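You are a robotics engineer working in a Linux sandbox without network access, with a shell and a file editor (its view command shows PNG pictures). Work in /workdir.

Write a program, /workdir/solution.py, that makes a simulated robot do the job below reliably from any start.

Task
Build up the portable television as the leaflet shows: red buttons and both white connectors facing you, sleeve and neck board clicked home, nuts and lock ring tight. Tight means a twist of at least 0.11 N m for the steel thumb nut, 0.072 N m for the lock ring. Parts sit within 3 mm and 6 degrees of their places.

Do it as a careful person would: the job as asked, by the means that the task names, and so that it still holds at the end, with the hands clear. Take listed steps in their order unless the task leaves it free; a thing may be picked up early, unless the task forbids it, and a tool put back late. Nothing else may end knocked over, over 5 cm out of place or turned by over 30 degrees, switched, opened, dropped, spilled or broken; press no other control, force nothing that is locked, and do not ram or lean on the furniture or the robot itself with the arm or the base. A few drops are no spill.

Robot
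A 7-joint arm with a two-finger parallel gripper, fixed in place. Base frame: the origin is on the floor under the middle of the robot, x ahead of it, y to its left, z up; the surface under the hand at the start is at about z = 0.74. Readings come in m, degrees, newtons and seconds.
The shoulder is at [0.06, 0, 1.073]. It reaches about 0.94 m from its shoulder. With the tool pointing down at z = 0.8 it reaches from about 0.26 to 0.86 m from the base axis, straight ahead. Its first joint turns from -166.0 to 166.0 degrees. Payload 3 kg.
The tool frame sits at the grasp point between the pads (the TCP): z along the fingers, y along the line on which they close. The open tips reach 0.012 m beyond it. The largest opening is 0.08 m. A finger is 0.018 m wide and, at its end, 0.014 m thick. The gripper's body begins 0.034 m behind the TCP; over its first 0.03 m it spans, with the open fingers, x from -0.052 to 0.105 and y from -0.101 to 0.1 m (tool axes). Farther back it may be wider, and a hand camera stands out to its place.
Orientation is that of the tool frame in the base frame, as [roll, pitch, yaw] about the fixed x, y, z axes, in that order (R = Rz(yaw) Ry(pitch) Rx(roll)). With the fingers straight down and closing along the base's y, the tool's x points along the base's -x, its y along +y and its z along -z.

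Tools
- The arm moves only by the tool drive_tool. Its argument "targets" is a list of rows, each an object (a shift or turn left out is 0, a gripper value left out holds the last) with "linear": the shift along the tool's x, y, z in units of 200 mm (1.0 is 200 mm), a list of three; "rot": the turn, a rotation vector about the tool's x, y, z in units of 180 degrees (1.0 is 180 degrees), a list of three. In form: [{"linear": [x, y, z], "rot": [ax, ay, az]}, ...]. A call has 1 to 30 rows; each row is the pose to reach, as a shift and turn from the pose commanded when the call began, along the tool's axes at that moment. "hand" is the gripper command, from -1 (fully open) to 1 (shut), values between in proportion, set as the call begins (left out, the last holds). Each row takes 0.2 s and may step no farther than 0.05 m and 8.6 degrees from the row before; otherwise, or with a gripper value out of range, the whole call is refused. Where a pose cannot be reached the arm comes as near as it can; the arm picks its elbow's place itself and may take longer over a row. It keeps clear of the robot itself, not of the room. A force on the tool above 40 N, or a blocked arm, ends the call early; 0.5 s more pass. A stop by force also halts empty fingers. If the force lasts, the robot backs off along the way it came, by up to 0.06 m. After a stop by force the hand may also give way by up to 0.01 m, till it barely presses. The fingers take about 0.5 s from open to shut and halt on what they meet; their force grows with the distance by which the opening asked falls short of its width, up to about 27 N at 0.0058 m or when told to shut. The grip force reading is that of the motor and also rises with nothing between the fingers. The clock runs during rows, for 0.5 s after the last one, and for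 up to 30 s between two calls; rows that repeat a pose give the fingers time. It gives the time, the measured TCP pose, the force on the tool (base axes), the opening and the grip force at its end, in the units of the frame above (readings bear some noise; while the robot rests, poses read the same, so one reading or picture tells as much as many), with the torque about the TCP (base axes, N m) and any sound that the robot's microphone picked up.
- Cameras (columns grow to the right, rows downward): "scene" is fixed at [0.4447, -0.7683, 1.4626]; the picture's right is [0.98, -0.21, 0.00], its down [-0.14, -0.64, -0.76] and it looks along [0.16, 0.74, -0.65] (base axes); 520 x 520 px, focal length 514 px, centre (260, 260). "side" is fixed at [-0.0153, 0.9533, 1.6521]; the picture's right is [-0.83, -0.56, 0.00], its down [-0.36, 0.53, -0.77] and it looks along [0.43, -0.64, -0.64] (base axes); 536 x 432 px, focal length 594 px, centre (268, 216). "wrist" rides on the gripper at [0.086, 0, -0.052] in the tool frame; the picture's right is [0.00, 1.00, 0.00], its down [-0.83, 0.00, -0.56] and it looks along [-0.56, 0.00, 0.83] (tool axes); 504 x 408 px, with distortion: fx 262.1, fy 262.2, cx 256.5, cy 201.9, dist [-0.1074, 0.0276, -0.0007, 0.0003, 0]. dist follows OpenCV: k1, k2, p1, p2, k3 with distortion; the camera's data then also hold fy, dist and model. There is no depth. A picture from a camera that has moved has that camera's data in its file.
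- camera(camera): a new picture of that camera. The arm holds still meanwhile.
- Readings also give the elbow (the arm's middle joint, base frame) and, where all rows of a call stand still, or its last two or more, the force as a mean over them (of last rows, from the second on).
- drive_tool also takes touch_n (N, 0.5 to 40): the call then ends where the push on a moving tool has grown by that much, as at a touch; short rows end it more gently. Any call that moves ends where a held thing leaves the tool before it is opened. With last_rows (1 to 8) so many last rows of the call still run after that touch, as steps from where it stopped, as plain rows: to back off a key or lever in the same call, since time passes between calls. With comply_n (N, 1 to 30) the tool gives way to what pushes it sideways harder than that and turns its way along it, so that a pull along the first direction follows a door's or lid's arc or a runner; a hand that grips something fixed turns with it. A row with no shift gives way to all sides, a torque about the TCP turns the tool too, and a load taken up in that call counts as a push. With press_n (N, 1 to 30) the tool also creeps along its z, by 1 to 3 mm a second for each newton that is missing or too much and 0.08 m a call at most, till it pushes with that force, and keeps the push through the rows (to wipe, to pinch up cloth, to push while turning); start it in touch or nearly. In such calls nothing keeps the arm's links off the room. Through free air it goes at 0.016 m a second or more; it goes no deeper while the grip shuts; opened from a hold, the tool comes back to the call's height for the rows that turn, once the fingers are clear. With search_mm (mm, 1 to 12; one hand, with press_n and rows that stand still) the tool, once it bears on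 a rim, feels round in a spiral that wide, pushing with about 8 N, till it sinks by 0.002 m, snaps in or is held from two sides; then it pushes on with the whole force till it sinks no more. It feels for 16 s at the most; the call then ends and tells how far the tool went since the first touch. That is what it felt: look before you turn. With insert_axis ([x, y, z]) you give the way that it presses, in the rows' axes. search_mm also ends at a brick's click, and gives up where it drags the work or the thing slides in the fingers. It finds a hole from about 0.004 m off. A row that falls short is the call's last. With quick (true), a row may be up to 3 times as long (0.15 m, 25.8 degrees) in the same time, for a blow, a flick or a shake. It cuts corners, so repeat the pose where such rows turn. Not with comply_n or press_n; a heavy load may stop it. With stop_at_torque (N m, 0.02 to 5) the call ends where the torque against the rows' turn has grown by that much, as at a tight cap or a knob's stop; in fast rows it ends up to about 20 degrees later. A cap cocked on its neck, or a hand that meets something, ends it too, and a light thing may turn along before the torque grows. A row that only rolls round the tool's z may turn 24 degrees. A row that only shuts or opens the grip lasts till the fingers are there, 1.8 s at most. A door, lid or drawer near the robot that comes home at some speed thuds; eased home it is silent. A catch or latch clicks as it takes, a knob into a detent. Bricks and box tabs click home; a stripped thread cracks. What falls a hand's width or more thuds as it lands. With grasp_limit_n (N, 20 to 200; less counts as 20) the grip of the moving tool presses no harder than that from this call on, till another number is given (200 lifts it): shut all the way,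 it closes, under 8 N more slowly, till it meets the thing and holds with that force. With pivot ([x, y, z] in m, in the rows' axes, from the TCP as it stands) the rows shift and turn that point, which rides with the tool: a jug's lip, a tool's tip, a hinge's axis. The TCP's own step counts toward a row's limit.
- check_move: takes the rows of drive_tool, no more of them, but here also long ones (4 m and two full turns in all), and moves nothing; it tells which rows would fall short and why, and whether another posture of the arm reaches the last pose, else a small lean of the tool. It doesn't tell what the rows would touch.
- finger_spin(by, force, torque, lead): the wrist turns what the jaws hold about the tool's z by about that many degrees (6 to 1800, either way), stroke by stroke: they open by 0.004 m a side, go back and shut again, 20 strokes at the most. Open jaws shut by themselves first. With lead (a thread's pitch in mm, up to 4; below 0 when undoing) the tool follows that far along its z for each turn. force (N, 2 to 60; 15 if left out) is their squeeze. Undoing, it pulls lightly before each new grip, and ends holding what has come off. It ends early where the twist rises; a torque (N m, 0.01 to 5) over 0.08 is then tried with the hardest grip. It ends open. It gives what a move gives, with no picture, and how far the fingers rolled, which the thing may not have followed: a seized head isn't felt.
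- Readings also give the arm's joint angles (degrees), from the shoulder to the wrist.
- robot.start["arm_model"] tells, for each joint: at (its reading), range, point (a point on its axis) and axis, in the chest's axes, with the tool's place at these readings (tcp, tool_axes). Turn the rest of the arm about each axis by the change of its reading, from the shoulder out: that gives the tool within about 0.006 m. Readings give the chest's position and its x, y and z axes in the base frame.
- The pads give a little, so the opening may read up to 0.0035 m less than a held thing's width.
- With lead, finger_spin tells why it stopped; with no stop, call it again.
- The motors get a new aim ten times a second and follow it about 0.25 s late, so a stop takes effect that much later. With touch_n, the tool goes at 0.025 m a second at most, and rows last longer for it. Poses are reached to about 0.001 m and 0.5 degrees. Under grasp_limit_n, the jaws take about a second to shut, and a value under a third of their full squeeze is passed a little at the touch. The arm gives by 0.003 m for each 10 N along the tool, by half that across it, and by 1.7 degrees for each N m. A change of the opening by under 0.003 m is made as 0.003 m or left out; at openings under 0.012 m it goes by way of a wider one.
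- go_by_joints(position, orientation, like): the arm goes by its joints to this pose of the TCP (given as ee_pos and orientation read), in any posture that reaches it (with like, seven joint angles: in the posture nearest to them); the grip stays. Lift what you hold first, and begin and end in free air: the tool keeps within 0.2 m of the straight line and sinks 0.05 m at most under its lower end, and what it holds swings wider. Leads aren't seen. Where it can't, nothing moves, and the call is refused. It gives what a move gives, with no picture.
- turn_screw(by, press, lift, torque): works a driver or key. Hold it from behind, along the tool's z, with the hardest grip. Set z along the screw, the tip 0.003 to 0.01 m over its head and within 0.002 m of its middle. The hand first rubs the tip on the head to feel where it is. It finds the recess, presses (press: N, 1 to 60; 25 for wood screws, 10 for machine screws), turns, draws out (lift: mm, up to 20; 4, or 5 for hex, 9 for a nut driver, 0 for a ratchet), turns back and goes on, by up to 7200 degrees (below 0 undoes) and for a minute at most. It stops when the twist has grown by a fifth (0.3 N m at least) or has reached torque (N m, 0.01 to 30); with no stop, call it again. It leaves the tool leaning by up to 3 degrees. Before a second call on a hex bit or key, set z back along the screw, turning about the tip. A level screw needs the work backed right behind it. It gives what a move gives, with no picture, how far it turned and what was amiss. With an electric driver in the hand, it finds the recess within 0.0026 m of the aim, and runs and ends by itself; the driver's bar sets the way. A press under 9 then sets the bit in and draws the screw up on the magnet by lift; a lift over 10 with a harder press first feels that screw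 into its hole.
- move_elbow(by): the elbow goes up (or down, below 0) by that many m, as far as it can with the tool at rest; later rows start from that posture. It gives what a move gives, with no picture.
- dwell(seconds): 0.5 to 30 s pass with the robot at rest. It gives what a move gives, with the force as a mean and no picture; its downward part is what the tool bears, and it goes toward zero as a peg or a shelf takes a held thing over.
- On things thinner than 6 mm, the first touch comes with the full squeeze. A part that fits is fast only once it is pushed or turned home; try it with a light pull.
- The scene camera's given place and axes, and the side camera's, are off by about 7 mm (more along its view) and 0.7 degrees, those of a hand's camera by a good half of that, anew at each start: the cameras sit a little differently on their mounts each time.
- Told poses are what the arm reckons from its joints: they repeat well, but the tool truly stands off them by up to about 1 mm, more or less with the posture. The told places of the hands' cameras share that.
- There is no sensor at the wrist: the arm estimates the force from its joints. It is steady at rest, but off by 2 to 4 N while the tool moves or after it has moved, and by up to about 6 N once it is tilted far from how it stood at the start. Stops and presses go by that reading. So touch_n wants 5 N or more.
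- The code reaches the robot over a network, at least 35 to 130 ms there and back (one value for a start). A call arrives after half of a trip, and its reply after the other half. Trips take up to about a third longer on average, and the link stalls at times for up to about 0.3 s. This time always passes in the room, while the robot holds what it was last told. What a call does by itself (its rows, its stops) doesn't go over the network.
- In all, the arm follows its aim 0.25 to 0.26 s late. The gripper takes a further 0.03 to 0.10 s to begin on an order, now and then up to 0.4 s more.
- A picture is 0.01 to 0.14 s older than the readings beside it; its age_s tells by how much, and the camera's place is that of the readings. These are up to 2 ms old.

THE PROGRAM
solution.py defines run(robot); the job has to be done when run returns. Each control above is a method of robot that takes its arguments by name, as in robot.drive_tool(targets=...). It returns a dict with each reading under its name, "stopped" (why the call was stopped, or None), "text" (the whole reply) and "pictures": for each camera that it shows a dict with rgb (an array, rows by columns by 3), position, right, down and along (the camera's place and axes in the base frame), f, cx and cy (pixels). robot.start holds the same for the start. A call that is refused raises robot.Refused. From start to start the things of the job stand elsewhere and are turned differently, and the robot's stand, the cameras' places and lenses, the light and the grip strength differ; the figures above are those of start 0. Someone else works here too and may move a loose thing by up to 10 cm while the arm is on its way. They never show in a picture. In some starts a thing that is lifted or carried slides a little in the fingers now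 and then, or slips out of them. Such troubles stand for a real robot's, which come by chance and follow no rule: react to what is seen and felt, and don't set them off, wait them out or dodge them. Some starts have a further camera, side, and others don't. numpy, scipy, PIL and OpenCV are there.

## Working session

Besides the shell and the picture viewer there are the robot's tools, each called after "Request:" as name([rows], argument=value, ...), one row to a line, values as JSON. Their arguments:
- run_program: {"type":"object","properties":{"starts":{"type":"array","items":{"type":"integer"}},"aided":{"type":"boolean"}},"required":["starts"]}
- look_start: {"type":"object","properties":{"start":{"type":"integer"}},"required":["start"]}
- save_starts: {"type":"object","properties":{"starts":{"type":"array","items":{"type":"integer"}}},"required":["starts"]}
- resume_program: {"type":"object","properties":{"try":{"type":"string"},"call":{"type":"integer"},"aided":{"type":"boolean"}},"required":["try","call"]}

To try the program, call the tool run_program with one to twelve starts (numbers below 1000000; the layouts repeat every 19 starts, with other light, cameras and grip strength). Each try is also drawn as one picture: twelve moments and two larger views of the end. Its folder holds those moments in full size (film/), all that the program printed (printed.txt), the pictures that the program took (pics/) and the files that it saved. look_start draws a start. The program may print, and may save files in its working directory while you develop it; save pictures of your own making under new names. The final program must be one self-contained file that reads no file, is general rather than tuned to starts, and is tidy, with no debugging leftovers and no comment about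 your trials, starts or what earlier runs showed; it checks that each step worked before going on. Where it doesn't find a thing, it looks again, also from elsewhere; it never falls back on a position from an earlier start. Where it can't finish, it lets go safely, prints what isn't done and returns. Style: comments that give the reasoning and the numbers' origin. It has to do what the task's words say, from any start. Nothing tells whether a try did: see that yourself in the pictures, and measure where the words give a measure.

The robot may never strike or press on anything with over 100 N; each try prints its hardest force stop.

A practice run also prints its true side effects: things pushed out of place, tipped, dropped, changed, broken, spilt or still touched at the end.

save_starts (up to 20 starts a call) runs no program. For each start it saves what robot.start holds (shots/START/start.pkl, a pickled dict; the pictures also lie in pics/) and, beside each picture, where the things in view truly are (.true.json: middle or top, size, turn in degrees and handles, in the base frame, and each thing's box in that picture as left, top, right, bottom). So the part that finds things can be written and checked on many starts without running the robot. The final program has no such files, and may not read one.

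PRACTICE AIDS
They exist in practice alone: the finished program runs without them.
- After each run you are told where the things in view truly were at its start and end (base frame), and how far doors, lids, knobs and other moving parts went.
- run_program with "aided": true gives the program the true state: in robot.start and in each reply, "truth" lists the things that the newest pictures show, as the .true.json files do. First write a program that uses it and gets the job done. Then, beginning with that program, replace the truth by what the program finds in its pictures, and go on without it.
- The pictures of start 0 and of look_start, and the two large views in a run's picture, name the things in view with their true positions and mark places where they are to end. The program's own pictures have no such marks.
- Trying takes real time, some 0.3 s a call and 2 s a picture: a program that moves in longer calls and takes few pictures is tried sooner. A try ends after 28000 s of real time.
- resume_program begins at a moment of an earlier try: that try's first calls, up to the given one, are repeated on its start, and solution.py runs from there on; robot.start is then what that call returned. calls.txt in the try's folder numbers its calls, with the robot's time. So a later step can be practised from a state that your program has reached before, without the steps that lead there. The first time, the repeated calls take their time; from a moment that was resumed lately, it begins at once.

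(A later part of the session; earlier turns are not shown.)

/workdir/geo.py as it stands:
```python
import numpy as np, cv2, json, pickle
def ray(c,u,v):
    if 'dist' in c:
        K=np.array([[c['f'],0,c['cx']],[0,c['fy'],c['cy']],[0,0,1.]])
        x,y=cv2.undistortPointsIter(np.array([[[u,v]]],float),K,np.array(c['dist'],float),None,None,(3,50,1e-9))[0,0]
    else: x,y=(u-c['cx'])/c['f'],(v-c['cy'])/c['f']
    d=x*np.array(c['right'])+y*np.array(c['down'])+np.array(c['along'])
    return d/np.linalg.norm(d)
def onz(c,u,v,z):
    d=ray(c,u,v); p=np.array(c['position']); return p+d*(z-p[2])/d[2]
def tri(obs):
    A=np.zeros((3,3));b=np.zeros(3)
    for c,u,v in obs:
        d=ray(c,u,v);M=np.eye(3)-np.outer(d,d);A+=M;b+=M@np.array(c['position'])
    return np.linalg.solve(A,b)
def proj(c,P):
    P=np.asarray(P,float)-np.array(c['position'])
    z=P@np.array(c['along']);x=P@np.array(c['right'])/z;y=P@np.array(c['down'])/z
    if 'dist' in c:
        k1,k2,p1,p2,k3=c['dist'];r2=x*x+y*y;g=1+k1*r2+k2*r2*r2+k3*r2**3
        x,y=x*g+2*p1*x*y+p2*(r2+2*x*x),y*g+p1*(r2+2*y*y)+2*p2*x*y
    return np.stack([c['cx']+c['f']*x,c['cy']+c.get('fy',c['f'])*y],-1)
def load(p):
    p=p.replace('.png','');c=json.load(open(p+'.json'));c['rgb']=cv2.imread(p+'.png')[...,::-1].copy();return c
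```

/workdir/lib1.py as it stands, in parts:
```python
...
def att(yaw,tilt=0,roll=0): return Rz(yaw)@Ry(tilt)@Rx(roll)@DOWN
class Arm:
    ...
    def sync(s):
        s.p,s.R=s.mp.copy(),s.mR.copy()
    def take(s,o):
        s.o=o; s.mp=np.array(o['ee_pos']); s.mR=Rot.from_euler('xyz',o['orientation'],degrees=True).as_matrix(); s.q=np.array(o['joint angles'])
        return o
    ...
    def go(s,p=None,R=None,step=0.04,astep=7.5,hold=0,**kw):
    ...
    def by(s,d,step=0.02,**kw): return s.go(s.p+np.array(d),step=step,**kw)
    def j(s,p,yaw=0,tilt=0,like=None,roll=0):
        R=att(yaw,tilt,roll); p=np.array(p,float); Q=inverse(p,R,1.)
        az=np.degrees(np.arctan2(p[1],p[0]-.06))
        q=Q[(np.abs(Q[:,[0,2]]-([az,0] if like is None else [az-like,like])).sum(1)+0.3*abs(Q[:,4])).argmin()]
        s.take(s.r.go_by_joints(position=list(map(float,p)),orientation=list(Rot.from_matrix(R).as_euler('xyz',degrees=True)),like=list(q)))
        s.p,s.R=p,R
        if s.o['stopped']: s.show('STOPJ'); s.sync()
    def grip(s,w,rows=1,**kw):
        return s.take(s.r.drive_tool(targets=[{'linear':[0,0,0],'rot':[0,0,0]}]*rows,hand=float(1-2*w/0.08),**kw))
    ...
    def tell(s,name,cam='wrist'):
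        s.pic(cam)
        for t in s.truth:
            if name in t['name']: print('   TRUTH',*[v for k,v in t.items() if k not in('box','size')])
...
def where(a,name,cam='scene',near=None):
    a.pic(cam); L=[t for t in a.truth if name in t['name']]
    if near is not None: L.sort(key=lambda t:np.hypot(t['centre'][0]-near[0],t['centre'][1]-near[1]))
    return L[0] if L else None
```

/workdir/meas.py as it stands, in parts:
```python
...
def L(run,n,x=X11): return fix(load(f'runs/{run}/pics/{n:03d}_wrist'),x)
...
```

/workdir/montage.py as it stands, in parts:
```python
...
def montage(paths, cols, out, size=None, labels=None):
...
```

```bash
cd /workdir && grep -v STOP runs/013_start11/printed.txt | sed 's/stopped in row \([0-9]\): the torque grew.*measured one/TQ\1/' | head -42
```

```text
0 61.8 [0.5751, -0.2252, 0.7751] -85.5 [-0.5, -0.5, -2.0] [-0.09, -0.06, 0.29] 0.0172 TQ3 None [0.575, -0.225, 0.767] 38.0 [0.759, 0.775]
1 66.6 [0.5749, -0.2251, 0.7747] -140.1 [-5.1, -0.3, -1.0] [-0.15, -0.08, 0.05] 0.0167 None None [0.576, -0.225, 0.767] -36.0 [0.759, 0.775]
2 73.3 [0.5749, -0.225, 0.775] -140.1 [-4.9, 1.3, 0.2] [-0.21, -0.07, 0.09] 0.0167 None None [0.576, -0.225, 0.766] -107.0 [0.758, 0.774]
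3 79.8 [0.5756, -0.225, 0.7738] -109.8 [-1.4, 1.2, -2.1] [0.09, 0.07, 0.07] 0.0168 TQ5 None [0.576, -0.225, 0.766] -148.0 [0.758, 0.774]
4 85.2 [0.5748, -0.2251, 0.7737] -140.4 [-6.6, 0.0, -0.9] [-0.1, -0.15, 0.13] 0.0172 None None [0.576, -0.225, 0.766] 137.0 [0.758, 0.774]
5 92.2 [0.5755, -0.2245, 0.774] -107.8 [-1.5, -1.6, 0.3] [0.16, -0.02, 0.17] 0.0172 TQ4 None [0.576, -0.225, 0.766] 94.0 [0.758, 0.774]
6 98.4 [0.5749, -0.2252, 0.7741] -140.4 [-6.4, -1.7, -0.6] [0.13, -0.1, 0.18] 0.0172 None None [0.576, -0.225, 0.766] 18.0 [0.758, 0.774]
7 105.7 [0.575, -0.2252, 0.7741] -128.3 [-0.4, -0.3, -0.8] [0.31, 0.08, 0.36] 0.017 TQ5 None [0.575, -0.225, 0.766] -47.0 [0.758, 0.774]
8 111.5 [0.5754, -0.2245, 0.774] -140.1 [-3.7, 3.2, 1.9] [-0.25, 0.01, 0.12] 0.0172 None None [0.576, -0.225, 0.766] -123.0 [0.758, 0.774]
9 118.6 [0.5754, -0.2254, 0.7742] -124.7 [0.4, 1.4, -2.6] [-0.09, 0.06, 0.27] 0.0172 TQ5 None [0.576, -0.225, 0.765] 177.0 [0.757, 0.773]
10 124.4 [0.5762, -0.2246, 0.7738] -94.7 [-0.9, -1.6, -1.2] [-0.01, 0.06, 0.08] 0.017 TQ3 None [0.576, -0.224, 0.765] 147.0 [0.757, 0.773]
11 129.4 [0.5756, -0.2246, 0.7732] -139.9 [1.6, 0.6, -1.4] [-0.13, 0.24, 0.06] 0.0167 None None [0.576, -0.224, 0.765] 73.0 [0.757, 0.773]
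12 135.6 [0.5756, -0.2246, 0.7737] -139.6 [-4.9, 1.5, 4.8] [-0.13, -0.01, 0.1] 0.0167 None None [0.576, -0.224, 0.765] 2.0 [0.757, 0.773]
13 142.7 [0.5753, -0.2248, 0.7733] -139.7 [-3.7, 2.5, 0.4] [-0.13, 0.02, 0.06] 0.0167 None None [0.576, -0.224, 0.765] -70.0 [0.757, 0.773]
14 148.8 [0.5761, -0.2248, 0.7732] -78.4 [0.6, 1.2, -2.9] [0.01, 0.14, 0.01] 0.0167 TQ3 None [0.576, -0.224, 0.765] -81.0 [0.757, 0.773]
15 153.7 [0.5755, -0.2246, 0.7736] -140.5 [-2.9, 6.0, 0.7] [-0.32, 0.04, 0.16] 0.0172 None None [0.576, -0.224, 0.765] -157.0 [0.757, 0.773]
16 160.3 [0.5748, -0.225, 0.7735] -139.8 [-5.4, -0.5, 1.0] [-0.05, 0.07, 0.13] 0.0172 None None [0.576, -0.224, 0.764] 128.0 [0.756, 0.773]
17 166.6 [0.5761, -0.2254, 0.7735] -72.8 [0.7, 0.7, -1.4] [-0.04, 0.0, 0.06] 0.0172 TQ2 None [0.576, -0.224, 0.764] 120.0 [0.756, 0.772]
18 171.2 [0.5743, -0.2257, 0.7734] -123.0 [-1.4, -0.7, 0.0] [0.15, -0.06, 0.22] 0.0167 TQ5 None [0.576, -0.224, 0.764] 59.0 [0.756, 0.772]
19 177.2 [0.575, -0.2249, 0.7735] -140.2 [-5.0, -1.0, 5.2] [-0.02, 0.17, 0.15] 0.0172 None None [0.576, -0.224, 0.764] -17.0 [0.756, 0.772]
20 183.9 [0.5743, -0.2253, 0.7733] -140.0 [-7.8, -1.7, 4.7] [0.01, 0.05, 0.24] 0.017 None None [0.576, -0.224, 0.764] -94.0 [0.756, 0.772]
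21 191.4 [0.5741, -0.2247, 0.7736] -140.2 [-8.2, 0.9, 6.8] [-0.08, -0.06, 0.06] 0.0167 None None [0.576, -0.223, 0.764] -174.0 [0.756, 0.772]
22 198.1 [0.5744, -0.2255, 0.7737] -109.1 [-0.5, -1.8, -2.9] [-0.25, -0.19, 0.34] 0.0167 TQ5 None [0.575, -0.223, 0.764] 142.0 [0.756, 0.772]
23 203.4 [0.5747, -0.2258, 0.7732] -107.6 [-0.5, -1.5, -2.4] [-0.18, -0.3, 0.36] 0.0167 TQ4 None [0.576, -0.223, 0.764] 107.0 [0.756, 0.772]
24 208.5 [0.5752, -0.2257, 0.7735] -84.1 [-0.7, 1.1, 0.8] [0.03, -0.06, 0.19] 0.0167 TQ3 None [0.575, -0.223, 0.764] 93.0 [0.756, 0.772]
25 212.7 [0.5761, -0.2267, 0.7742] -72.8 [0.8, 0.1, -0.4] [0.06, 0.02, 0.12] 0.0172 TQ2 None [0.575, -0.223, 0.764] 85.0 [0.756, 0.772]
26 217.6 [0.5749, -0.2254, 0.7735] -140.3 [-4.5, -0.7, 2.6] [0.02, 0.12, 0.22] 0.0167 None None [0.578, -0.223, 0.763] 6.0 [0.755, 0.771]
27 224.6 [0.5747, -0.2244, 0.7722] -140.0 [-8.2, 1.8, 2.5] [-0.06, -0.08, 0.18] 0.0167 None None [0.576, -0.223, 0.763] -69.0 [0.755, 0.771]
28 231.3 [0.5742, -0.2248, 0.7727] -140.1 [-8.6, -0.4, 6.6] [0.16, 0.05, 0.14] 0.0167 None None [0.578, -0.222, 0.763] -141.0 [0.755, 0.771]
29 238.3 [0.5739, -0.2257, 0.7723] -112.1 [-0.4, -1.4, -0.9] [0.03, -0.1, 0.14] 0.0167 TQ4 None [0.575, -0.222, 0.763] 174.0 [0.755, 0.771]
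30 243.5 [0.5743, -0.2268, 0.7735] -95.3 [-0.7, -0.5, -0.1] [-0.37, -0.19, 0.05] 0.017 TQ3 None [0.575, -0.222, 0.763] 145.0 [0.755, 0.771]
31 248.7 [0.5744, -0.2253, 0.7723] -137.7 [-0.8, -0.4, -1.6] [-0.06, -0.16, 0.16] 0.0167 TQ5 None [0.579, -0.222, 0.763] 78.0 [0.755, 0.771]
32 254.8 [0.5747, -0.2241, 0.7721] -139.9 [-5.0, 3.5, 1.7] [0.11, 0.24, 0.05] 0.0167 None None [0.577, -0.223, 0.763] 3.0 [0.755, 0.771]
33 261.9 [0.574, -0.2246, 0.7724] -139.8 [-8.2, -1.5, 6.9] [0.07, 0.0, 0.24] 0.0167 None None [0.577, -0.222, 0.762] -69.0 [0.754, 0.77]
34 268.0 [0.5762, -0.2258, 0.7725] -74.7 [-0.7, -2.5, 0.0] [0.03, -0.03, 0.05] 0.0167 TQ3 None [0.575, -0.221, 0.762] -76.0 [0.754, 0.77]
35 272.1 [0.5752, -0.227, 0.773] -81.3 [0.0, -2.8, -1.3] [0.21, 0.07, 0.34] 0.0167 TQ3 None [0.574, -0.221, 0.762] -83.0 [0.754, 0.77]
36 276.4 [0.575, -0.2313, 0.7735] -80.3 [0.1, -5.5, 0.0] [-0.21, 0.11, 0.03] 0.015 TQ3 None [0.573, -0.22, 0.762] -101.0 [0.754, 0.77]
37 281.6 [0.5741, -0.2257, 0.7728] -97.6 [2.4, -0.8, -1.4] [-0.03, 0.26, -0.03] 0.0165 TQ3 None [0.575, -0.217, 0.762] -131.0 [0.754, 0.77]
38 287.1 [0.5745, -0.2256, 0.772] -118.2 [2.2, -1.1, -1.5] [-0.05, -0.4, 0.17] 0.0165 TQ5 None [0.579, -0.217, 0.762] 175.0 [0.754, 0.77]
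39 292.4 [0.5744, -0.226, 0.7714] -92.1 [3.1, 1.2, -0.7] [0.07, 0.08, 0.22] 0.0165 TQ4 None [0.575, -0.217, 0.762] 156.0 [0.754, 0.77]
40 297.7 [0.5735, -0.2255, 0.7712] -107.2 [1.6, 0.2, -1.3] [-0.02, 0.04, 0.25] 0.0165 TQ4 None [0.576, -0.216, 0.762] 111.0 [0.754, 0.77]
41 302.9 [0.5729, -0.2285, 0.7713] -88.3 [0.2, -2.1, -2.9] [-0.11, 0.0, 0.02] 0.0 TQ3 None [0.573, -0.211, 0.762] 80.0 [0.754, 0.77]
```

```bash
cd /workdir
cat > solution.py <<'EOF'
exec(open('/workdir/lib1.py').read())
N=np.array([0.625,-0.08,0])
def run(robot):
    a=Arm(robot)
    p=np.array([0.576,-0.225,0.7750]); n=0
    for k in range(36):
        o=a.take(robot.finger_spin(by=85,lead=0.8,force=4,torque=0.16)); a.sync()
        t=where(a,'nut','wrist',p)
        ex=[l for l in o['text'].split('\n') if l.startswith(('fingers','strokes','stopped','sound'))]
        print(k,o['time'],o['ee_pos'],o['orientation'][2],o['wrist_force'],o['torque'][2],o['opening'],ex,t['centre'][:2],t['yaw'],t['foot_top_z'][0])
        p[2]=t['foot_top_z'][0]+0.017
        a.go(p,att(115),astep=22)
        if o['stopped'] or any('stopped' in e for e in ex):
            n+=1
            if n>3: break
EOF
```

```text
(no output)
```

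Request:
resume_program(try="012_start11", call=55, aided=true)

```text
start 11: the program ran to its end; ended at 316 s after 90 calls; force stops 0; side effects: pt nut0 is still touched; picture: runs/014_start11/film.png
truly, at the start (base frame, m): oval speaker middle [0.723, 0.158, 0.754], turned -171.0 degrees; button board middle [0.711, -0.37, 0.768], turned -90.0 degrees; degaussing loop middle [0.54, 0.203, 0.744], turned 99.0 degrees; deflection yoke middle [0.711, 0.295, 0.766], turned 142.0 degrees; yoke clamp middle [0.772, -0.141, 0.745], turned 47.0 degrees; purity ring middle [0.635, -0.41, 0.761], turned -90.0 degrees; purity ring middle [0.555, -0.34, 0.761], turned -90.0 degrees; four-pole ring middle [0.555, -0.48, 0.761], turned -90.0 degrees; four-pole ring middle [0.635, -0.34, 0.761], turned -90.0 degrees; six-pole ring middle [0.555, -0.41, 0.761], turned -90.0 degrees; six-pole ring middle [0.635, -0.48, 0.761], turned -90.0 degrees; steel thumb nut middle [0.637, -0.297, 0.748], turned 34.0 degrees; steel thumb nut middle [0.77, -0.213, 0.748], turned -143.0 degrees; magnet sleeve middle [0.626, -0.538, 0.755], turned 9.0 degrees; lock ring middle [0.763, -0.395, 0.745], turned -57.0 degrees; neck board middle [0.79, -0.002, 0.751], turned -43.0 degrees
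truly, at the end (base frame, m): oval speaker middle [0.638, -0.205, 0.766], turned -89.0 degrees; button board middle [0.544, -0.063, 0.764], turned -89.0 degrees; degaussing loop middle [0.54, 0.203, 0.744], turned 99.0 degrees; deflection yoke middle [0.711, 0.295, 0.766], turned 142.0 degrees; yoke clamp middle [0.772, -0.141, 0.745], turned 47.0 degrees; purity ring middle [0.635, -0.41, 0.761], turned -90.0 degrees; purity ring middle [0.555, -0.34, 0.761], turned -90.0 degrees; four-pole ring middle [0.555, -0.48, 0.761], turned -90.0 degrees; four-pole ring middle [0.635, -0.34, 0.761], turned -90.0 degrees; six-pole ring middle [0.555, -0.41, 0.761], turned -90.0 degrees; six-pole ring middle [0.635, -0.48, 0.761], turned -90.0 degrees; steel thumb nut middle [0.588, -0.206, 0.762], turned 38.0 degrees; steel thumb nut middle [0.77, -0.213, 0.748], turned -143.0 degrees; magnet sleeve middle [0.626, -0.538, 0.755], turned 9.0 degrees; lock ring middle [0.763, -0.395, 0.745], turned -57.0 degrees; neck board middle [0.79, -0.002, 0.751], turned -43.0 degrees
6, -0.2242, 0.7741] -149.9 [-2.2, -0.3, -1.3] 0.2 0.0279 ['fingers rolled: 85.0', 'strokes: 2'] [0.576, -0.224] -43.0 0.756
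14 185.5 [0.5748, -0.2239, 0.7732] -150.1 [-1.8, -1.0, -0.6] 0.25 0.0284 ['fingers rolled: 85.0', 'strokes: 2'] [0.576, -0.224] -128.0 0.756
15 194.1 [0.5745, -0.224, 0.7734] -149.8 [0.9, 0.3, -0.1] 0.46 0.0281 ['fingers rolled: 85.0', 'strokes: 2'] [0.576, -0.224] 145.0 0.756
16 202.5 [0.5756, -0.224, 0.7733] -150.0 [0.9, 0.0, -0.7] 0.18 0.0279 ['fingers rolled: 85.0', 'strokes: 2'] [0.576, -0.223] 64.0 0.756
17 210.9 [0.5748, -0.224, 0.7736] -150.2 [-0.9, 0.1, -0.4] 0.28 0.0284 ['fingers rolled: 85.0', 'strokes: 2'] [0.576, -0.223] -21.0 0.755
18 219.3 [0.575, -0.2236, 0.7731] -149.9 [1.3, 0.6, -1.9] 0.24 0.0281 ['fingers rolled: 85.0', 'strokes: 2'] [0.576, -0.223] -108.0 0.755
19 227.7 [0.5739, -0.2237, 0.7733] -149.9 [1.2, -0.7, -2.8] 0.22 0.0279 ['fingers rolled: 85.0', 'strokes: 2'] [0.575, -0.223] 173.0 0.755
20 236.4 [0.573, -0.2234, 0.7733] -150.4 [-0.4, -0.3, -3.7] 0.07 0.0282 ['fingers rolled: 85.0', 'strokes: 2'] [0.575, -0.222] 88.0 0.755
21 244.8 [0.5732, -0.223, 0.7736] -149.9 [-1.5, 1.3, -1.6] -0.04 0.0281 ['fingers rolled: 85.0', 'strokes: 2'] [0.576, -0.222] 1.0 0.755
22 253.2 [0.5726, -0.2227, 0.7736] -150.3 [-0.3, 0.9, -1.7] 0.13 0.0279 ['fingers rolled: 85.0', 'strokes: 2'] [0.575, -0.221] -80.0 0.754
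23 261.7 [0.5707, -0.2237, 0.7729] -149.9 [0.3, -0.8, -1.2] -0.05 0.0279 ['fingers rolled: 85.0', 'strokes: 2'] [0.574, -0.221] -151.0 0.754
24 270.1 [0.5703, -0.2233, 0.7733] -150.2 [-0.2, 0.3, -2.3] -0.05 0.0284 ['fingers rolled: 85.0', 'strokes: 2'] [0.575, -0.221] 125.0 0.754
25 279.1 [0.5709, -0.2238, 0.7733] -150.2 [0.2, 0.2, -2.6] 0.19 0.0274 ['fingers rolled: 85.0', 'strokes: 2'] [0.575, -0.221] 46.0 0.754
26 305.3 [0.5687, -0.2201, 0.7719] -173.8 [1.2, 0.4, 0.2] 0.22 0.0 ['fingers rolled: 73.0', 'strokes: 3', 'stopped: the grip shut on nothing'] [0.587, -0.219] 38.0 0.754
27 309.2 [0.5763, -0.2282, 0.7723] -64.8 [-1.5, -1.9, -1.3] 0.08 0.0 ['fingers rolled: 0.0', 'strokes: 0', 'stopped: the jaws are shut, and hold nothing'] [0.588, -0.206] 38.0 0.754
28 312.1 [0.5758, -0.228, 0.7714] -65.3 [-2.1, -1.9, -1.1] 0.13 0.0 ['fingers rolled: 0.0', 'strokes: 0', 'stopped: the jaws are shut, and hold nothing'] [0.588, -0.206] 38.0 0.754
29 315.1 [0.5754, -0.2276, 0.7719] -64.8 [-0.8, -2.3, -1.3] 0.06 0.0 ['fingers rolled: 0.0', 'strokes: 0', 'stopped: the jaws are shut, and hold nothing'] [0.588, -0.206] 38.0 0.754
```

```bash
cd /workdir; head -24 runs/014_start11/printed.txt
```

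```text
0 66.5 [0.575, -0.2249, 0.7749] -150.1 [0.5, 0.3, 0.6] 0.21 0.0284 ['fingers rolled: 85.0', 'strokes: 2'] [0.575, -0.225] -26.0 0.759
1 75.0 [0.5749, -0.2248, 0.7764] -150.0 [-0.3, 0.4, -2.5] 0.15 0.0279 ['fingers rolled: 85.0', 'strokes: 2'] [0.576, -0.225] -113.0 0.758
2 83.4 [0.5756, -0.2248, 0.7749] -150.0 [-0.4, 0.3, -1.9] 0.12 0.0282 ['fingers rolled: 85.0', 'strokes: 2'] [0.576, -0.225] 162.0 0.758
3 92.1 [0.5754, -0.2249, 0.7748] -149.9 [-0.2, -0.4, -3.0] 0.28 0.0282 ['fingers rolled: 85.0', 'strokes: 2'] [0.576, -0.225] 77.0 0.758
4 100.5 [0.5753, -0.2249, 0.7746] -150.2 [-1.0, -0.7, -1.5] 0.14 0.0279 ['fingers rolled: 85.0', 'strokes: 2'] [0.576, -0.225] -8.0 0.758
5 108.8 [0.575, -0.2251, 0.7747] -149.8 [-0.5, 0.7, -0.7] 0.06 0.0284 ['fingers rolled: 85.0', 'strokes: 2'] [0.576, -0.225] -93.0 0.758
6 117.7 [0.5751, -0.2251, 0.7751] -150.2 [-1.9, 0.9, -1.2] 0.08 0.0281 ['fingers rolled: 85.0', 'strokes: 2'] [0.576, -0.225] -179.0 0.757
7 126.1 [0.5752, -0.225, 0.7743] -149.9 [-1.1, -0.1, -0.9] 0.25 0.0279 ['fingers rolled: 85.0', 'strokes: 2'] [0.576, -0.225] 100.0 0.757
8 134.5 [0.5755, -0.2249, 0.7739] -150.0 [0.1, 0.0, -0.3] 0.31 0.0284 ['fingers rolled: 85.0', 'strokes: 2'] [0.576, -0.225] 15.0 0.757
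9 142.9 [0.5756, -0.225, 0.774] -150.0 [0.2, 0.7, -2.4] 0.14 0.0281 ['fingers rolled: 85.0', 'strokes: 2'] [0.576, -0.225] -71.0 0.757
10 151.5 [0.576, -0.2245, 0.7734] -149.8 [-0.2, 0.8, -0.9] 0.18 0.0279 ['fingers rolled: 85.0', 'strokes: 2'] [0.576, -0.225] -151.0 0.757
11 159.9 [0.5747, -0.225, 0.7743] -150.2 [0.7, -0.3, -1.3] 0.3 0.0282 ['fingers rolled: 85.0', 'strokes: 2'] [0.576, -0.224] 124.0 0.756
12 168.7 [0.5753, -0.2244, 0.7723] -150.0 [-0.3, -1.2, -2.3] 0.24 0.0281 ['fingers rolled: 85.0', 'strokes: 2'] [0.576, -0.224] 36.0 0.756
13 177.1 [0.5756, -0.2242, 0.7741] -149.9 [-2.2, -0.3, -1.3] 0.2 0.0279 ['fingers rolled: 85.0', 'strokes: 2'] [0.576, -0.224] -43.0 0.756
14 185.5 [0.5748, -0.2239, 0.7732] -150.1 [-1.8, -1.0, -0.6] 0.25 0.0284 ['fingers rolled: 85.0', 'strokes: 2'] [0.576, -0.224] -128.0 0.756
15 194.1 [0.5745, -0.224, 0.7734] -149.8 [0.9, 0.3, -0.1] 0.46 0.0281 ['fingers rolled: 85.0', 'strokes: 2'] [0.576, -0.224] 145.0 0.756
16 202.5 [0.5756, -0.224, 0.7733] -150.0 [0.9, 0.0, -0.7] 0.18 0.0279 ['fingers rolled: 85.0', 'strokes: 2'] [0.576, -0.223] 64.0 0.756
17 210.9 [0.5748, -0.224, 0.7736] -150.2 [-0.9, 0.1, -0.4] 0.28 0.0284 ['fingers rolled: 85.0', 'strokes: 2'] [0.576, -0.223] -21.0 0.755
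18 219.3 [0.575, -0.2236, 0.7731] -149.9 [1.3, 0.6, -1.9] 0.24 0.0281 ['fingers rolled: 85.0', 'strokes: 2'] [0.576, -0.223] -108.0 0.755
19 227.7 [0.5739, -0.2237, 0.7733] -149.9 [1.2, -0.7, -2.8] 0.22 0.0279 ['fingers rolled: 85.0', 'strokes: 2'] [0.575, -0.223] 173.0 0.755
20 236.4 [0.573, -0.2234, 0.7733] -150.4 [-0.4, -0.3, -3.7] 0.07 0.0282 ['fingers rolled: 85.0', 'strokes: 2'] [0.575, -0.222] 88.0 0.755
21 244.8 [0.5732, -0.223, 0.7736] -149.9 [-1.5, 1.3, -1.6] -0.04 0.0281 ['fingers rolled: 85.0', 'strokes: 2'] [0.576, -0.222] 1.0 0.755
22 253.2 [0.5726, -0.2227, 0.7736] -150.3 [-0.3, 0.9, -1.7] 0.13 0.0279 ['fingers rolled: 85.0', 'strokes: 2'] [0.575, -0.221] -80.0 0.754
23 261.7 [0.5707, -0.2237, 0.7729] -149.9 [0.3, -0.8, -1.2] -0.05 0.0279 ['fingers rolled: 85.0', 'strokes: 2'] [0.574, -0.221] -151.0 0.754
```

```bash
cd /workdir && ls runs/014_start11/film runs/014_start11/pics | tr '\n' ' '; cat montage.py; python3 -c "
import cv2,glob;print(cv2.imread(sorted(glob.glob('runs/014_start11/film/*'))[8]).shape)"
```

```text
runs/014_start11/film: 00_60s.png 01_75s.png 02_92s.png 03_109s.png 04_126s.png 05_143s.png 06_160s.png 07_179s.png 08_211s.png 09_245s.png 10_279s.png 11_316s.png  runs/014_start11/pics: 068_wrist.json 068_wrist.png 071_wrist.json 071_wrist.png 075_wrist.json 075_wrist.png 079_wrist.json 079_wrist.png 083_wrist.json 083_wrist.png 087_wrist.json 087_wrist.png 091_wrist.json 091_wrist.png 095_wrist.json 095_wrist.png 099_wrist.json 099_wrist.png 103_wrist.json 103_wrist.png 107_wrist.json 107_wrist.png 111_wrist.json 111_wrist.png 115_wrist.json 115_wrist.png 119_wrist.json 119_wrist.png 122_wrist.json 122_wrist.png 126_wrist.json 126_wrist.png 130_wrist.json 130_wrist.png 133_wrist.json 133_wrist.png 137_wrist.json 137_wrist.png 140_wrist.json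 140_wrist.png 144_wrist.json 144_wrist.png 147_wrist.json 147_wrist.png 151_wrist.json 151_wrist.png 154_wrist.json 154_wrist.png 158_wrist.json 158_wrist.png 161_wrist.json 161_wrist.png 165_wrist.json 165_wrist.png 169_wrist.json 169_wrist.png 172_wrist.json 172_wrist.png 175_wrist.json 175_wrist.png 178_wrist.json 178_wrist.png import sys, cv2, numpy as np
def montage(paths, cols, out, size=None, labels=None):
    ims=[cv2.imread(p) if isinstance(p,str) else p for p in paths]
    if size is None: size=(max(i.shape[1] for i in ims), max(i.shape[0] for i in ims))
    rows=(len(ims)+cols-1)//cols
    M=np.zeros((rows*size[1],cols*size[0],3),np.uint8)
    for k,i in enumerate(ims):
        s=min(size[0]/i.shape[1],size[1]/i.shape[0])
        i=cv2.resize(i,None,fx=s,fy=s,interpolation=cv2.INTER_CUBIC if s>1 else cv2.INTER_AREA)[:size[1],:size[0]].copy()
        if labels: cv2.putText(i,str(labels[k]),(4,16),0,0.5,(0,255,255),1)
        M[k//cols*size[1]:k//cols*size[1]+i.shape[0],k%cols*size[0]:k%cols*size[0]+i.shape[1]]=i
    cv2.imwrite(out,M)
if __name__=='__main__':
    montage(sys.argv[3:],int(sys.argv[2]),sys.argv[1],labels=[p[-30:] for p in sys.argv[3:]])
(400, 640, 3)
```

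```bash
cd /workdir && python3 montage.py tmp/a.png 2 runs/014_start11/film/09_245s.png runs/014_start11/pics/158_wrist.png
```

```text
(no output)
```

View /workdir/tmp/a.png

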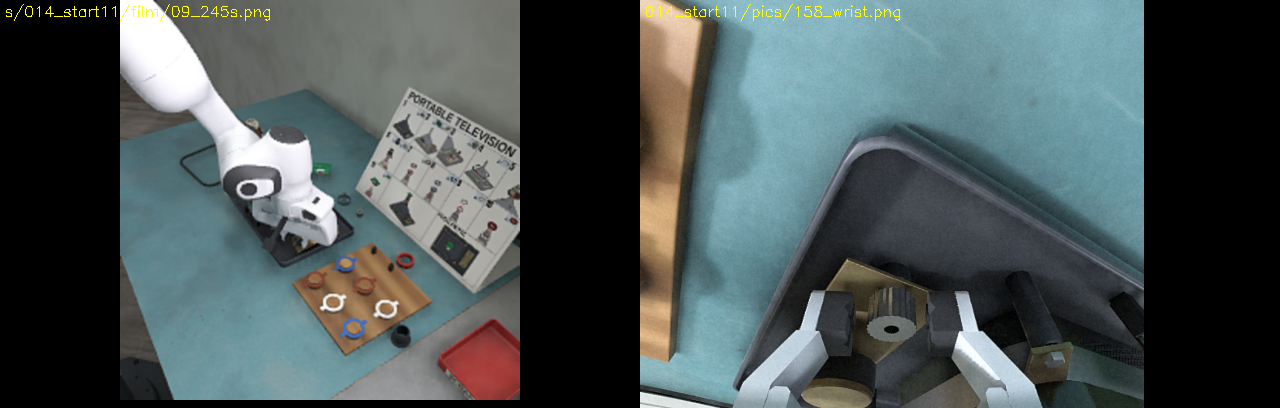

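```bash
cd /workdir
cat > solution.py <<'EOF'
exec(open('/workdir/lib1.py').read())
N=np.array([0.625,-0.08,0])
def run(robot):
    a=Arm(robot)
    a.grip(0)
    a.j(N+[-0.12,0,1.0],0)
    for yaw,pts in ((0,[(-45,0),(-57,0),(-67,0)]),(50,[(-30,-37),(-42,-52),(-52,-65),(-60,-74),(-72,-88)]),(90,[(0,-45),(0,-60),(0,-72),(0,-83)])):
        d=np.array([np.cos(np.radians(yaw)),np.sin(np.radians(yaw)),0])
        for k,(x,y) in enumerate(pts):
            e=N+np.array([x,y,0])/1000; p=e-0.009*d
            if k==0:
                a.j(N-0.12*d+[0,0,0.9],yaw,25,like=yaw*0.3); z=0.875
            R=att(yaw,25); off=-(R@np.array([-0.009,0,0.012]))
            a.go(e+off+[0,0,z],R); a.by([0,0,-0.06],0.02,touch_n=5)
            tip=a.mp-off; print((x,y),((tip-N)*1000).round(1),a.o['wrist_force'],bool(a.o['stopped']))
            z=tip[2]+0.008; a.by([0,0,0.008])
        a.go(N-0.12*d+[0,0,0.9])
    a.tell('button')
EOF
```

```text
(no output)
```

Request:
run_program(starts=[11], aided=true)

```text
start 11: the program ran to its end; ended at 53 s after 45 calls; force stops 1, the hardest at 40 N; side effects: none; picture: runs/015_start11/film.png
truly, at the start (base frame, m): oval speaker middle [0.723, 0.158, 0.754], turned -171.0 degrees; button board middle [0.711, -0.37, 0.768], turned -90.0 degrees; degaussing loop middle [0.54, 0.203, 0.744], turned 99.0 degrees; deflection yoke middle [0.711, 0.295, 0.766], turned 142.0 degrees; yoke clamp middle [0.772, -0.141, 0.745], turned 47.0 degrees; purity ring middle [0.635, -0.41, 0.761], turned -90.0 degrees; purity ring middle [0.555, -0.34, 0.761], turned -90.0 degrees; four-pole ring middle [0.555, -0.48, 0.761], turned -90.0 degrees; four-pole ring middle [0.635, -0.34, 0.761], turned -90.0 degrees; six-pole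 ring middle [0.555, -0.41, 0.761], turned -90.0 degrees; six-pole ring middle [0.635, -0.48, 0.761], turned -90.0 degrees; steel thumb nut middle [0.637, -0.297, 0.748], turned 34.0 degrees; steel thumb nut middle [0.77, -0.213, 0.748], turned -143.0 degrees; magnet sleeve middle [0.626, -0.538, 0.755], turned 9.0 degrees; lock ring middle [0.763, -0.395, 0.745], turned -57.0 degrees; neck board middle [0.79, -0.002, 0.751], turned -43.0 degrees
truly, at the end (base frame, m): oval speaker middle [0.723, 0.158, 0.754], turned -171.0 degrees; button board middle [0.711, -0.37, 0.768], turned -90.0 degrees; degaussing loop middle [0.54, 0.203, 0.744], turned 99.0 degrees; deflection yoke middle [0.711, 0.295, 0.766], turned 142.0 degrees; yoke clamp middle [0.788, -0.141, 0.745], turned 50.0 degrees; purity ring middle [0.635, -0.41, 0.761], turned -90.0 degrees; purity ring middle [0.555, -0.34, 0.761], turned -90.0 degrees; four-pole ring middle [0.555, -0.48, 0.761], turned -90.0 degrees; four-pole ring middle [0.635, -0.34, 0.761], turned -90.0 degrees; six-pole ring middle [0.555, -0.41, 0.761], turned -90.0 degrees; six-pole ring middle [0.635, -0.48, 0.761], turned -90.0 degrees; steel thumb nut middle [0.637, -0.297, 0.748], turned 34.0 degrees; steel thumb nut middle [0.775, -0.212, 0.748], turned -147.0 degrees; magnet sleeve middle [0.626, -0.538, 0.755], turned 9.0 degrees; lock ring middle [0.763, -0.395, 0.745], turned -57.0 degrees; neck board middle [0.808, -0.001, 0.751], turned -42.0 degrees
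(-45, 0) [-45.   -0.2 873.6] [-3.9, 0.4, -0.3] True
STOP t 9.2 [0.5652, -0.0797, 0.8695] [179.9, -24.8, -179.8] F [-0.9, 2.5, -3.8] T [-0.37, -0.08, 0.12] w 0.0 0.1 ['stops so far: 1, the hardest at 40 N', 'stopped in row 2: the force on the tool passed its limit at 40 N (the readings are from after the stop); the commanded pose is now the measured one']
(-57, 0) [-56.7   0.3 854.8] [-0.9, 2.5, -3.8] True
STOP t 13.1 [0.5589, -0.0808, 0.8474] [-179.5, -24.4, 180.0] F [-0.2, 1.2, -2.1] T [-0.07, -0.02, 0.23] w 0.0 0.1 ['the wrist leant on something, up to 26 N', 'stops so far: 2, the hardest at 40 N', 'stopped in row 3: the arm was blocked (hand on something outside); the commanded pose is now the measured one']
(-67, 0) [-63.   -0.8 832.7] [-0.2, 1.2, -2.1] True
(-30, -37) [-29.5 -37.  875.3] [-0.5, 0.0, -1.0] True
(-42, -52) [-41.9 -52.1 835. ] [-0.1, 0.2, -0.9] True
(-52, -65) [-51.6 -64.8 791.9] [-1.3, -0.5, 0.0] True
(-60, -74) [-59.7 -73.9 779.3] [-5.2, 2.6, 4.5] True
(-72, -88) [-71.4 -87.8 761.2] [-1.3, -0.7, -2.0] True
(0, -45) [  1.6 -46.4 877.7] [-2.7, -0.7, -0.5] True
(0, -60) [  1.5 -62.  861.2] [-3.0, -2.0, -1.0] True
(0, -72) [  1.8 -72.5 808.4] [-3.0, -1.6, -0.2] False
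(0, -83) [  2.8 -82.9 802.2] [-5.6, 1.3, 3.5] True
   TRUTH button board [0.711, -0.37, 0.768] -90.0 1 [0.748, 0.788]
```

```bash
cd /workdir && python3 -c "
from geo import *
import glob
np.set_printoptions(precision=3,suppress=True)
for f in sorted(glob.glob('runs/004_start11/pics/*wrist.png')):
    c=load(f); print(f[-13:-10],np.array(c['position'])-[0.625,-0.08,0],np.array(c['along']),proj(c,[0.625,-0.08,0.82]).round())
"
```

```text
000 [-0.174  0.051  1.078] [ 0.562  0.002 -0.827] [214. 201.]
003 [-0.2   -0.251  1.099] [ 0.562  0.002 -0.827] [438. 208.]
006 [-0.01  -0.251  1.111] [ 0.098  0.002 -0.995] [468. 186.]
008 [-0.052 -0.331  1.118] [ 0.164  0.289 -0.943] [335. 331.]
011 [ 0.042 -0.332  1.118] [-0.168  0.287 -0.943] [171. 328.]
013 [-0.272 -0.25   1.075] [ 0.699  0.003 -0.715] [424. 212.]
016 [-0.052 -0.169  1.118] [ 0.163 -0.278 -0.947] [385.  -7.]
018 [ 0.041 -0.126  1.127] [-0.144 -0.385 -0.912] [175. -24.]
021 [-0.201 -0.25   1.099] [ 0.56   0.002 -0.829] [438. 209.]
023 [-0.006 -0.021  1.101] [ 0.002  0.002 -1.   ] [276. 207.]
025 [-0.006 -0.021  1.091] [ 0.001  0.002 -1.   ] [276. 207.]
028 [-0.088 -0.02   1.056] [ 0.561 -0.001 -0.828] [278. 138.]
030 [-0.143 -0.021  0.976] [ 0.962  0.004 -0.272] [284.  46.]
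034 [-0.175 -0.02   0.884] [ 0.563  0.004 -0.826] [289. 380.]
036 [-0.242 -0.02   0.891] [ 0.755  0.001 -0.655] [279. 319.]
040 [-0.116 -0.15   0.893] [ 0.562  0.002 -0.827] [537. 305.]
042 [-0.15  -0.33   0.875] [ 0.562  0.002 -0.827] [1292.  490.]
044 [ 0.011 -0.29   0.877] [ 0.562  0.002 -0.827] [118461. -16669.]
047 [ 0.045 -0.222  0.886] [ 0.279 -0.484 -0.83 ] [-802. 3374.]
049 [-0.066 -0.46   0.859] [ 0.558  0.    -0.83 ] [89299.  6310.]
051 [-0.063 -0.457  0.861] [ 0.529 -0.022 -0.848] [210528.   2632.]
057 [0.018 0.197 0.881] [ 0.489  0.286 -0.824] [2663089. 2129128.]
059 [0.002 0.37  0.888] [ 0.563  0.003 -0.827] [-109030.  -11891.]
061 [0.082 0.29  0.888] [-0.002  0.564 -0.826] [ -89. 1346.]
064 [0.055 0.331 0.911] [ 0.164  0.226 -0.96 ] [-2.685e+10 -2.461e+10]
066 [-0.1    0.28   0.946] [ 0.068 -0.002 -0.998] [-366.  405.]
```

```bash
cd /workdir && cat > tube.py <<'EOF'
from meas import *
from montage import montage
N=np.array([0.625,-0.08,0])
def sup(a,b,n,z):
    t=np.radians(np.arange(0,361,4)); c,s=np.cos(t),np.sin(t); r=(abs(c/a)**n+abs(s/b)**n)**(-1/n)
    return N+np.c_[r*c/1000,r*s/1000,0*t+z]
S=[(68,86,5,0.77),(68,86,5,0.79),(54,66,4,0.81),(39,45,3,0.83),(25,25,2,0.85)]
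ims=[]
for n in (13,30,8,36):
    c=L('004_start11',n); k=4 if n in(13,8) else 2
    o=proj(c,N+[0,0,0.82]); o=np.clip(o,(300/k,220/k),(504-300/k,408-220/k)); M=np.array([[k,0,300-k*o[0]],[0,k,220-k*o[1]]])
    im=cv2.warpAffine(c['rgb'][...,::-1],M,(600,440),flags=cv2.INTER_CUBIC); im=(255*(im/255.)**0.7).astype(np.uint8)
    for s in S:
        for p in proj(c,sup(*s))@M[:,:2].T+M[:,2]: cv2.circle(im,tuple(p.round().astype(int)),1,(0,0,255),-1)
    ims.append(im)
montage(ims,2,'tmp/a.png')
EOF
python3 tube.py
```

```text
(no output)
```

View /workdir/tmp/a.png

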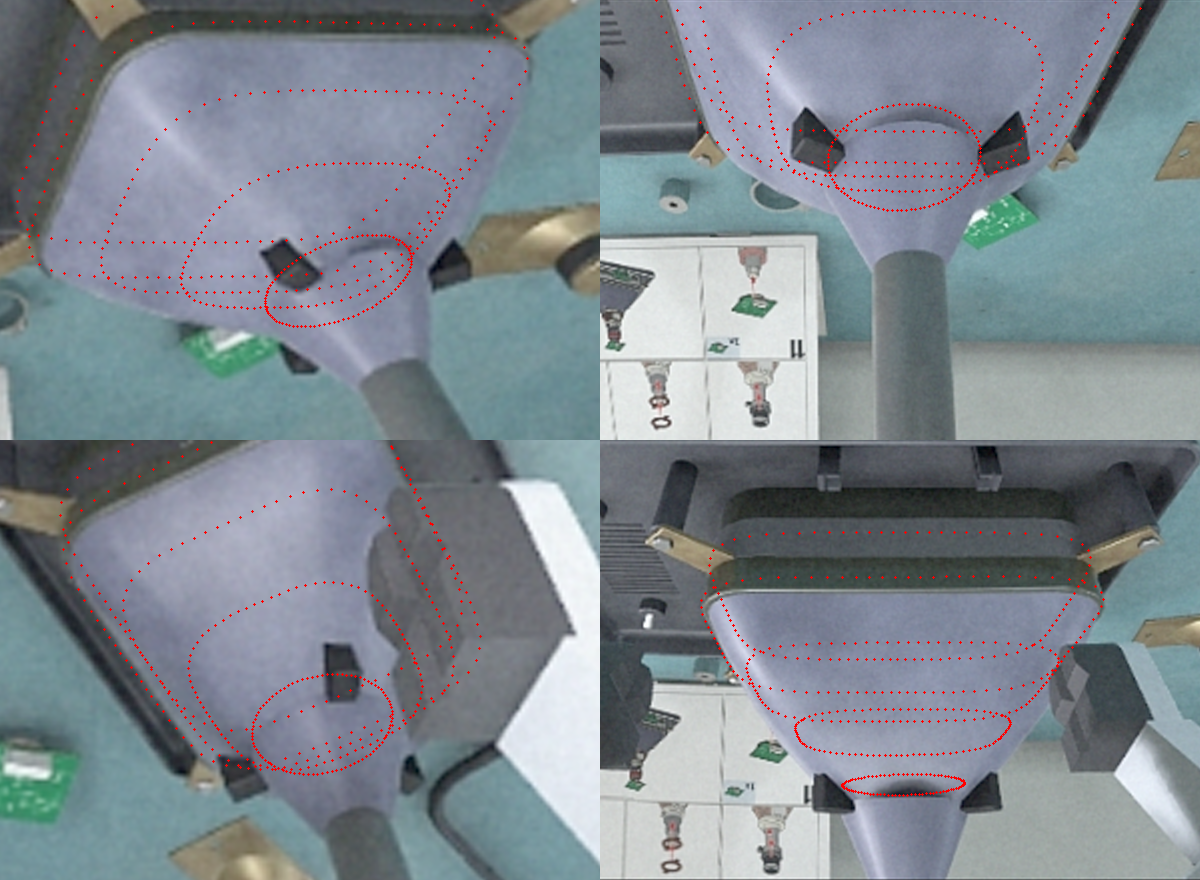

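```bash
cd /workdir
cat > solution.py <<'EOF'
exec(open('/workdir/lib1.py').read())
N=np.array([0.625,-0.08,0])
def run(robot):
    a=Arm(robot)
    p=np.array([0.5755,-0.225,0.7750]); print(a.q)
    def rep(k):
        o=a.o; t=where(a,'nut','wrist',p)
        print(k,o['time'],o['ee_pos'],o['orientation'][2],o['wrist_force'],o['torque'][2],o['opening'],o['stopped'],o.get('sound'),a.q,t['centre'][:2],t['yaw'],t['foot_top_z'][0])
        return t
    for k in range(4):
        a.go(p,att(30),astep=22); rep(k); a.grip(0.026); a.go(p,att(115),astep=22); a.grip(0)
    a.grip(0.026); a.j(p,115,like=35); q=a.q.copy()
    def roll(d):
        qq=q.copy(); qq[6]+=d; R=att(115-d)
        a.take(robot.go_by_joints(position=list(p),orientation=list(Rot.from_matrix(R).as_euler('xyz',degrees=True)),like=list(qq))); a.p,a.R=p.copy(),R
    for k in range(4,34):
        a.grip(0); roll(85); t=rep(k); a.grip(0.026); p[2]=max(0.773,p[2]-0.0002); roll(0)
EOF
```

```text
(no output)
```

Request:
resume_program(try="012_start11", call=55, aided=true)

```text
start 11: the program ran to its end; ended at 313 s after 172 calls; force stops 0; side effects: pt speaker is still touched; picture: runs/016_start11/film.png
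truly, at the start (base frame, m): oval speaker middle [0.723, 0.158, 0.754], turned -171.0 degrees; button board middle [0.711, -0.37, 0.768], turned -90.0 degrees; degaussing loop middle [0.54, 0.203, 0.744], turned 99.0 degrees; deflection yoke middle [0.711, 0.295, 0.766], turned 142.0 degrees; yoke clamp middle [0.772, -0.141, 0.745], turned 47.0 degrees; purity ring middle [0.635, -0.41, 0.761], turned -90.0 degrees; purity ring middle [0.555, -0.34, 0.761], turned -90.0 degrees; four-pole ring middle [0.555, -0.48, 0.761], turned -90.0 degrees; four-pole ring middle [0.635, -0.34, 0.761], turned -90.0 degrees; six-pole ring middle [0.555, -0.41, 0.761], turned -90.0 degrees; six-pole ring middle [0.635, -0.48, 0.761], turned -90.0 degrees; steel thumb nut middle [0.637, -0.297, 0.748], turned 34.0 degrees; steel thumb nut middle [0.77, -0.213, 0.748], turned -143.0 degrees; magnet sleeve middle [0.626, -0.538, 0.755], turned 9.0 degrees; lock ring middle [0.763, -0.395, 0.745], turned -57.0 degrees; neck board middle [0.79, -0.002, 0.751], turned -43.0 degrees
truly, at the end (base frame, m): oval speaker middle [0.626, -0.223, 0.766], turned -90.0 degrees; button board middle [0.536, -0.079, 0.764], turned -90.0 degrees; degaussing loop middle [0.54, 0.203, 0.744], turned 99.0 degrees; deflection yoke middle [0.711, 0.295, 0.766], turned 142.0 degrees; yoke clamp middle [0.772, -0.141, 0.745], turned 47.0 degrees; purity ring middle [0.635, -0.41, 0.761], turned -90.0 degrees; purity ring middle [0.555, -0.34, 0.761], turned -90.0 degrees; four-pole ring middle [0.555, -0.48, 0.761], turned -90.0 degrees; four-pole ring middle [0.635, -0.34, 0.761], turned -90.0 degrees; six-pole ring middle [0.555, -0.41, 0.761], turned -90.0 degrees; six-pole ring middle [0.635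, -0.48, 0.761], turned -90.0 degrees; steel thumb nut middle [0.575, -0.223, 0.762], turned 23.0 degrees; steel thumb nut middle [0.77, -0.213, 0.748], turned -143.0 degrees; magnet sleeve middle [0.626, -0.538, 0.755], turned 9.0 degrees; lock ring middle [0.763, -0.395, 0.745], turned -57.0 degrees; neck board middle [0.79, -0.002, 0.751], turned -43.0 degrees
 29.2 120.8 -36.6  30.3 -28.5] [0.576, -0.224] -21.0 0.755
18 193.4 [0.5753, -0.2248, 0.7735] -150.1 [-0.3, 0.4, -0.7] 0.33 0.0168 None None [-55.8  38.   29.8 120.7 -37.3  30.6 -28.1] [0.576, -0.224] -106.0 0.755
19 200.9 [0.5746, -0.2248, 0.7733] -150.1 [-1.6, 2.3, 0.1] 0.1 0.0167 None None [-55.5  37.8  29.5 120.8 -36.9  30.6 -28.3] [0.576, -0.224] 171.0 0.755
20 208.5 [0.5753, -0.2245, 0.7735] -150.2 [-1.0, -0.5, -0.9] 0.21 0.0172 None None [-55.9  37.9  29.8 121.  -37.2  30.1 -28.2] [0.576, -0.224] 86.0 0.755
21 216.1 [0.575, -0.2246, 0.7734] -150.2 [-2.0, 2.4, 1.1] 0.36 0.0167 None None [-55.7  37.9  29.7 120.8 -37.1  30.6 -28.2] [0.576, -0.224] 0.0 0.755
22 223.7 [0.5746, -0.2247, 0.7729] -150.5 [-5.5, 0.7, -1.4] 0.31 0.0167 None None [-55.4  37.8  29.4 120.9 -36.6  30.3 -28.2] [0.575, -0.224] -81.0 0.754
23 231.7 [0.5751, -0.2245, 0.7735] -150.2 [-2.6, 0.1, 1.5] 0.11 0.0172 None None [-56.   38.   30.  120.8 -37.2  30.5 -28.2] [0.575, -0.224] -166.0 0.754
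24 239.2 [0.5746, -0.2242, 0.7729] -149.9 [-3.2, 3.6, -2.3] 0.07 0.0167 None None [-56.   38.   30.  120.8 -37.4  30.6 -28.3] [0.575, -0.224] 105.0 0.754
25 246.8 [0.575, -0.2241, 0.7734] -149.8 [-2.7, 1.7, -0.5] 0.26 0.0167 None None [-56.   38.   30.  120.8 -37.1  30.5 -28.6] [0.576, -0.224] 33.0 0.754
26 254.6 [0.575, -0.2242, 0.7731] -150.1 [-3.6, 2.0, -3.5] 0.19 0.0167 None None [-55.9  38.1  29.9 120.7 -37.2  30.7 -28.2] [0.575, -0.224] 28.0 0.754
27 262.4 [0.5749, -0.2241, 0.7731] -150.3 [-3.1, 0.4, -0.9] 0.03 0.0167 None None [-55.7  38.   29.8 120.7 -37.2  30.8 -28. ] [0.575, -0.224] 26.0 0.754
28 270.0 [0.5753, -0.2241, 0.773] -150.3 [-3.1, 2.9, -1.6] -0.05 0.0167 None None [-55.7  37.9  29.7 120.9 -36.7  30.2 -28.5] [0.575, -0.224] 25.0 0.754
29 278.4 [0.5752, -0.224, 0.7733] -150.4 [-2.3, 3.2, -2.2] 0.1 0.0167 None None [-55.5  37.9  29.5 120.8 -36.7  30.4 -28.2] [0.575, -0.224] 25.0 0.754
30 286.0 [0.5751, -0.224, 0.7728] -150.5 [-1.1, 2.9, -3.1] 0.02 0.0167 None None [-55.4  37.9  29.5 120.8 -37.   30.5 -27.9] [0.575, -0.224] 24.0 0.754
31 294.0 [0.5747, -0.2239, 0.7728] -150.4 [-3.0, 1.9, 2.1] 0.01 0.0167 None None [-56.   38.   30.  120.9 -37.3  30.5 -27.8] [0.575, -0.224] 24.0 0.754
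32 301.5 [0.5746, -0.224, 0.7727] -150.5 [-4.9, 3.5, 0.8] 0.15 0.0167 None None [-55.2  37.8  29.3 120.9 -36.8  30.5 -28. ] [0.575, -0.224] 24.0 0.754
33 308.9 [0.5746, -0.2236, 0.7726] -150.2 [-2.2, 4.3, 1.9] 0.17 0.0168 None None [-55.9  38.   29.9 120.8 -37.3  30.6 -28. ] [0.575, -0.223] 23.0 0.754
```

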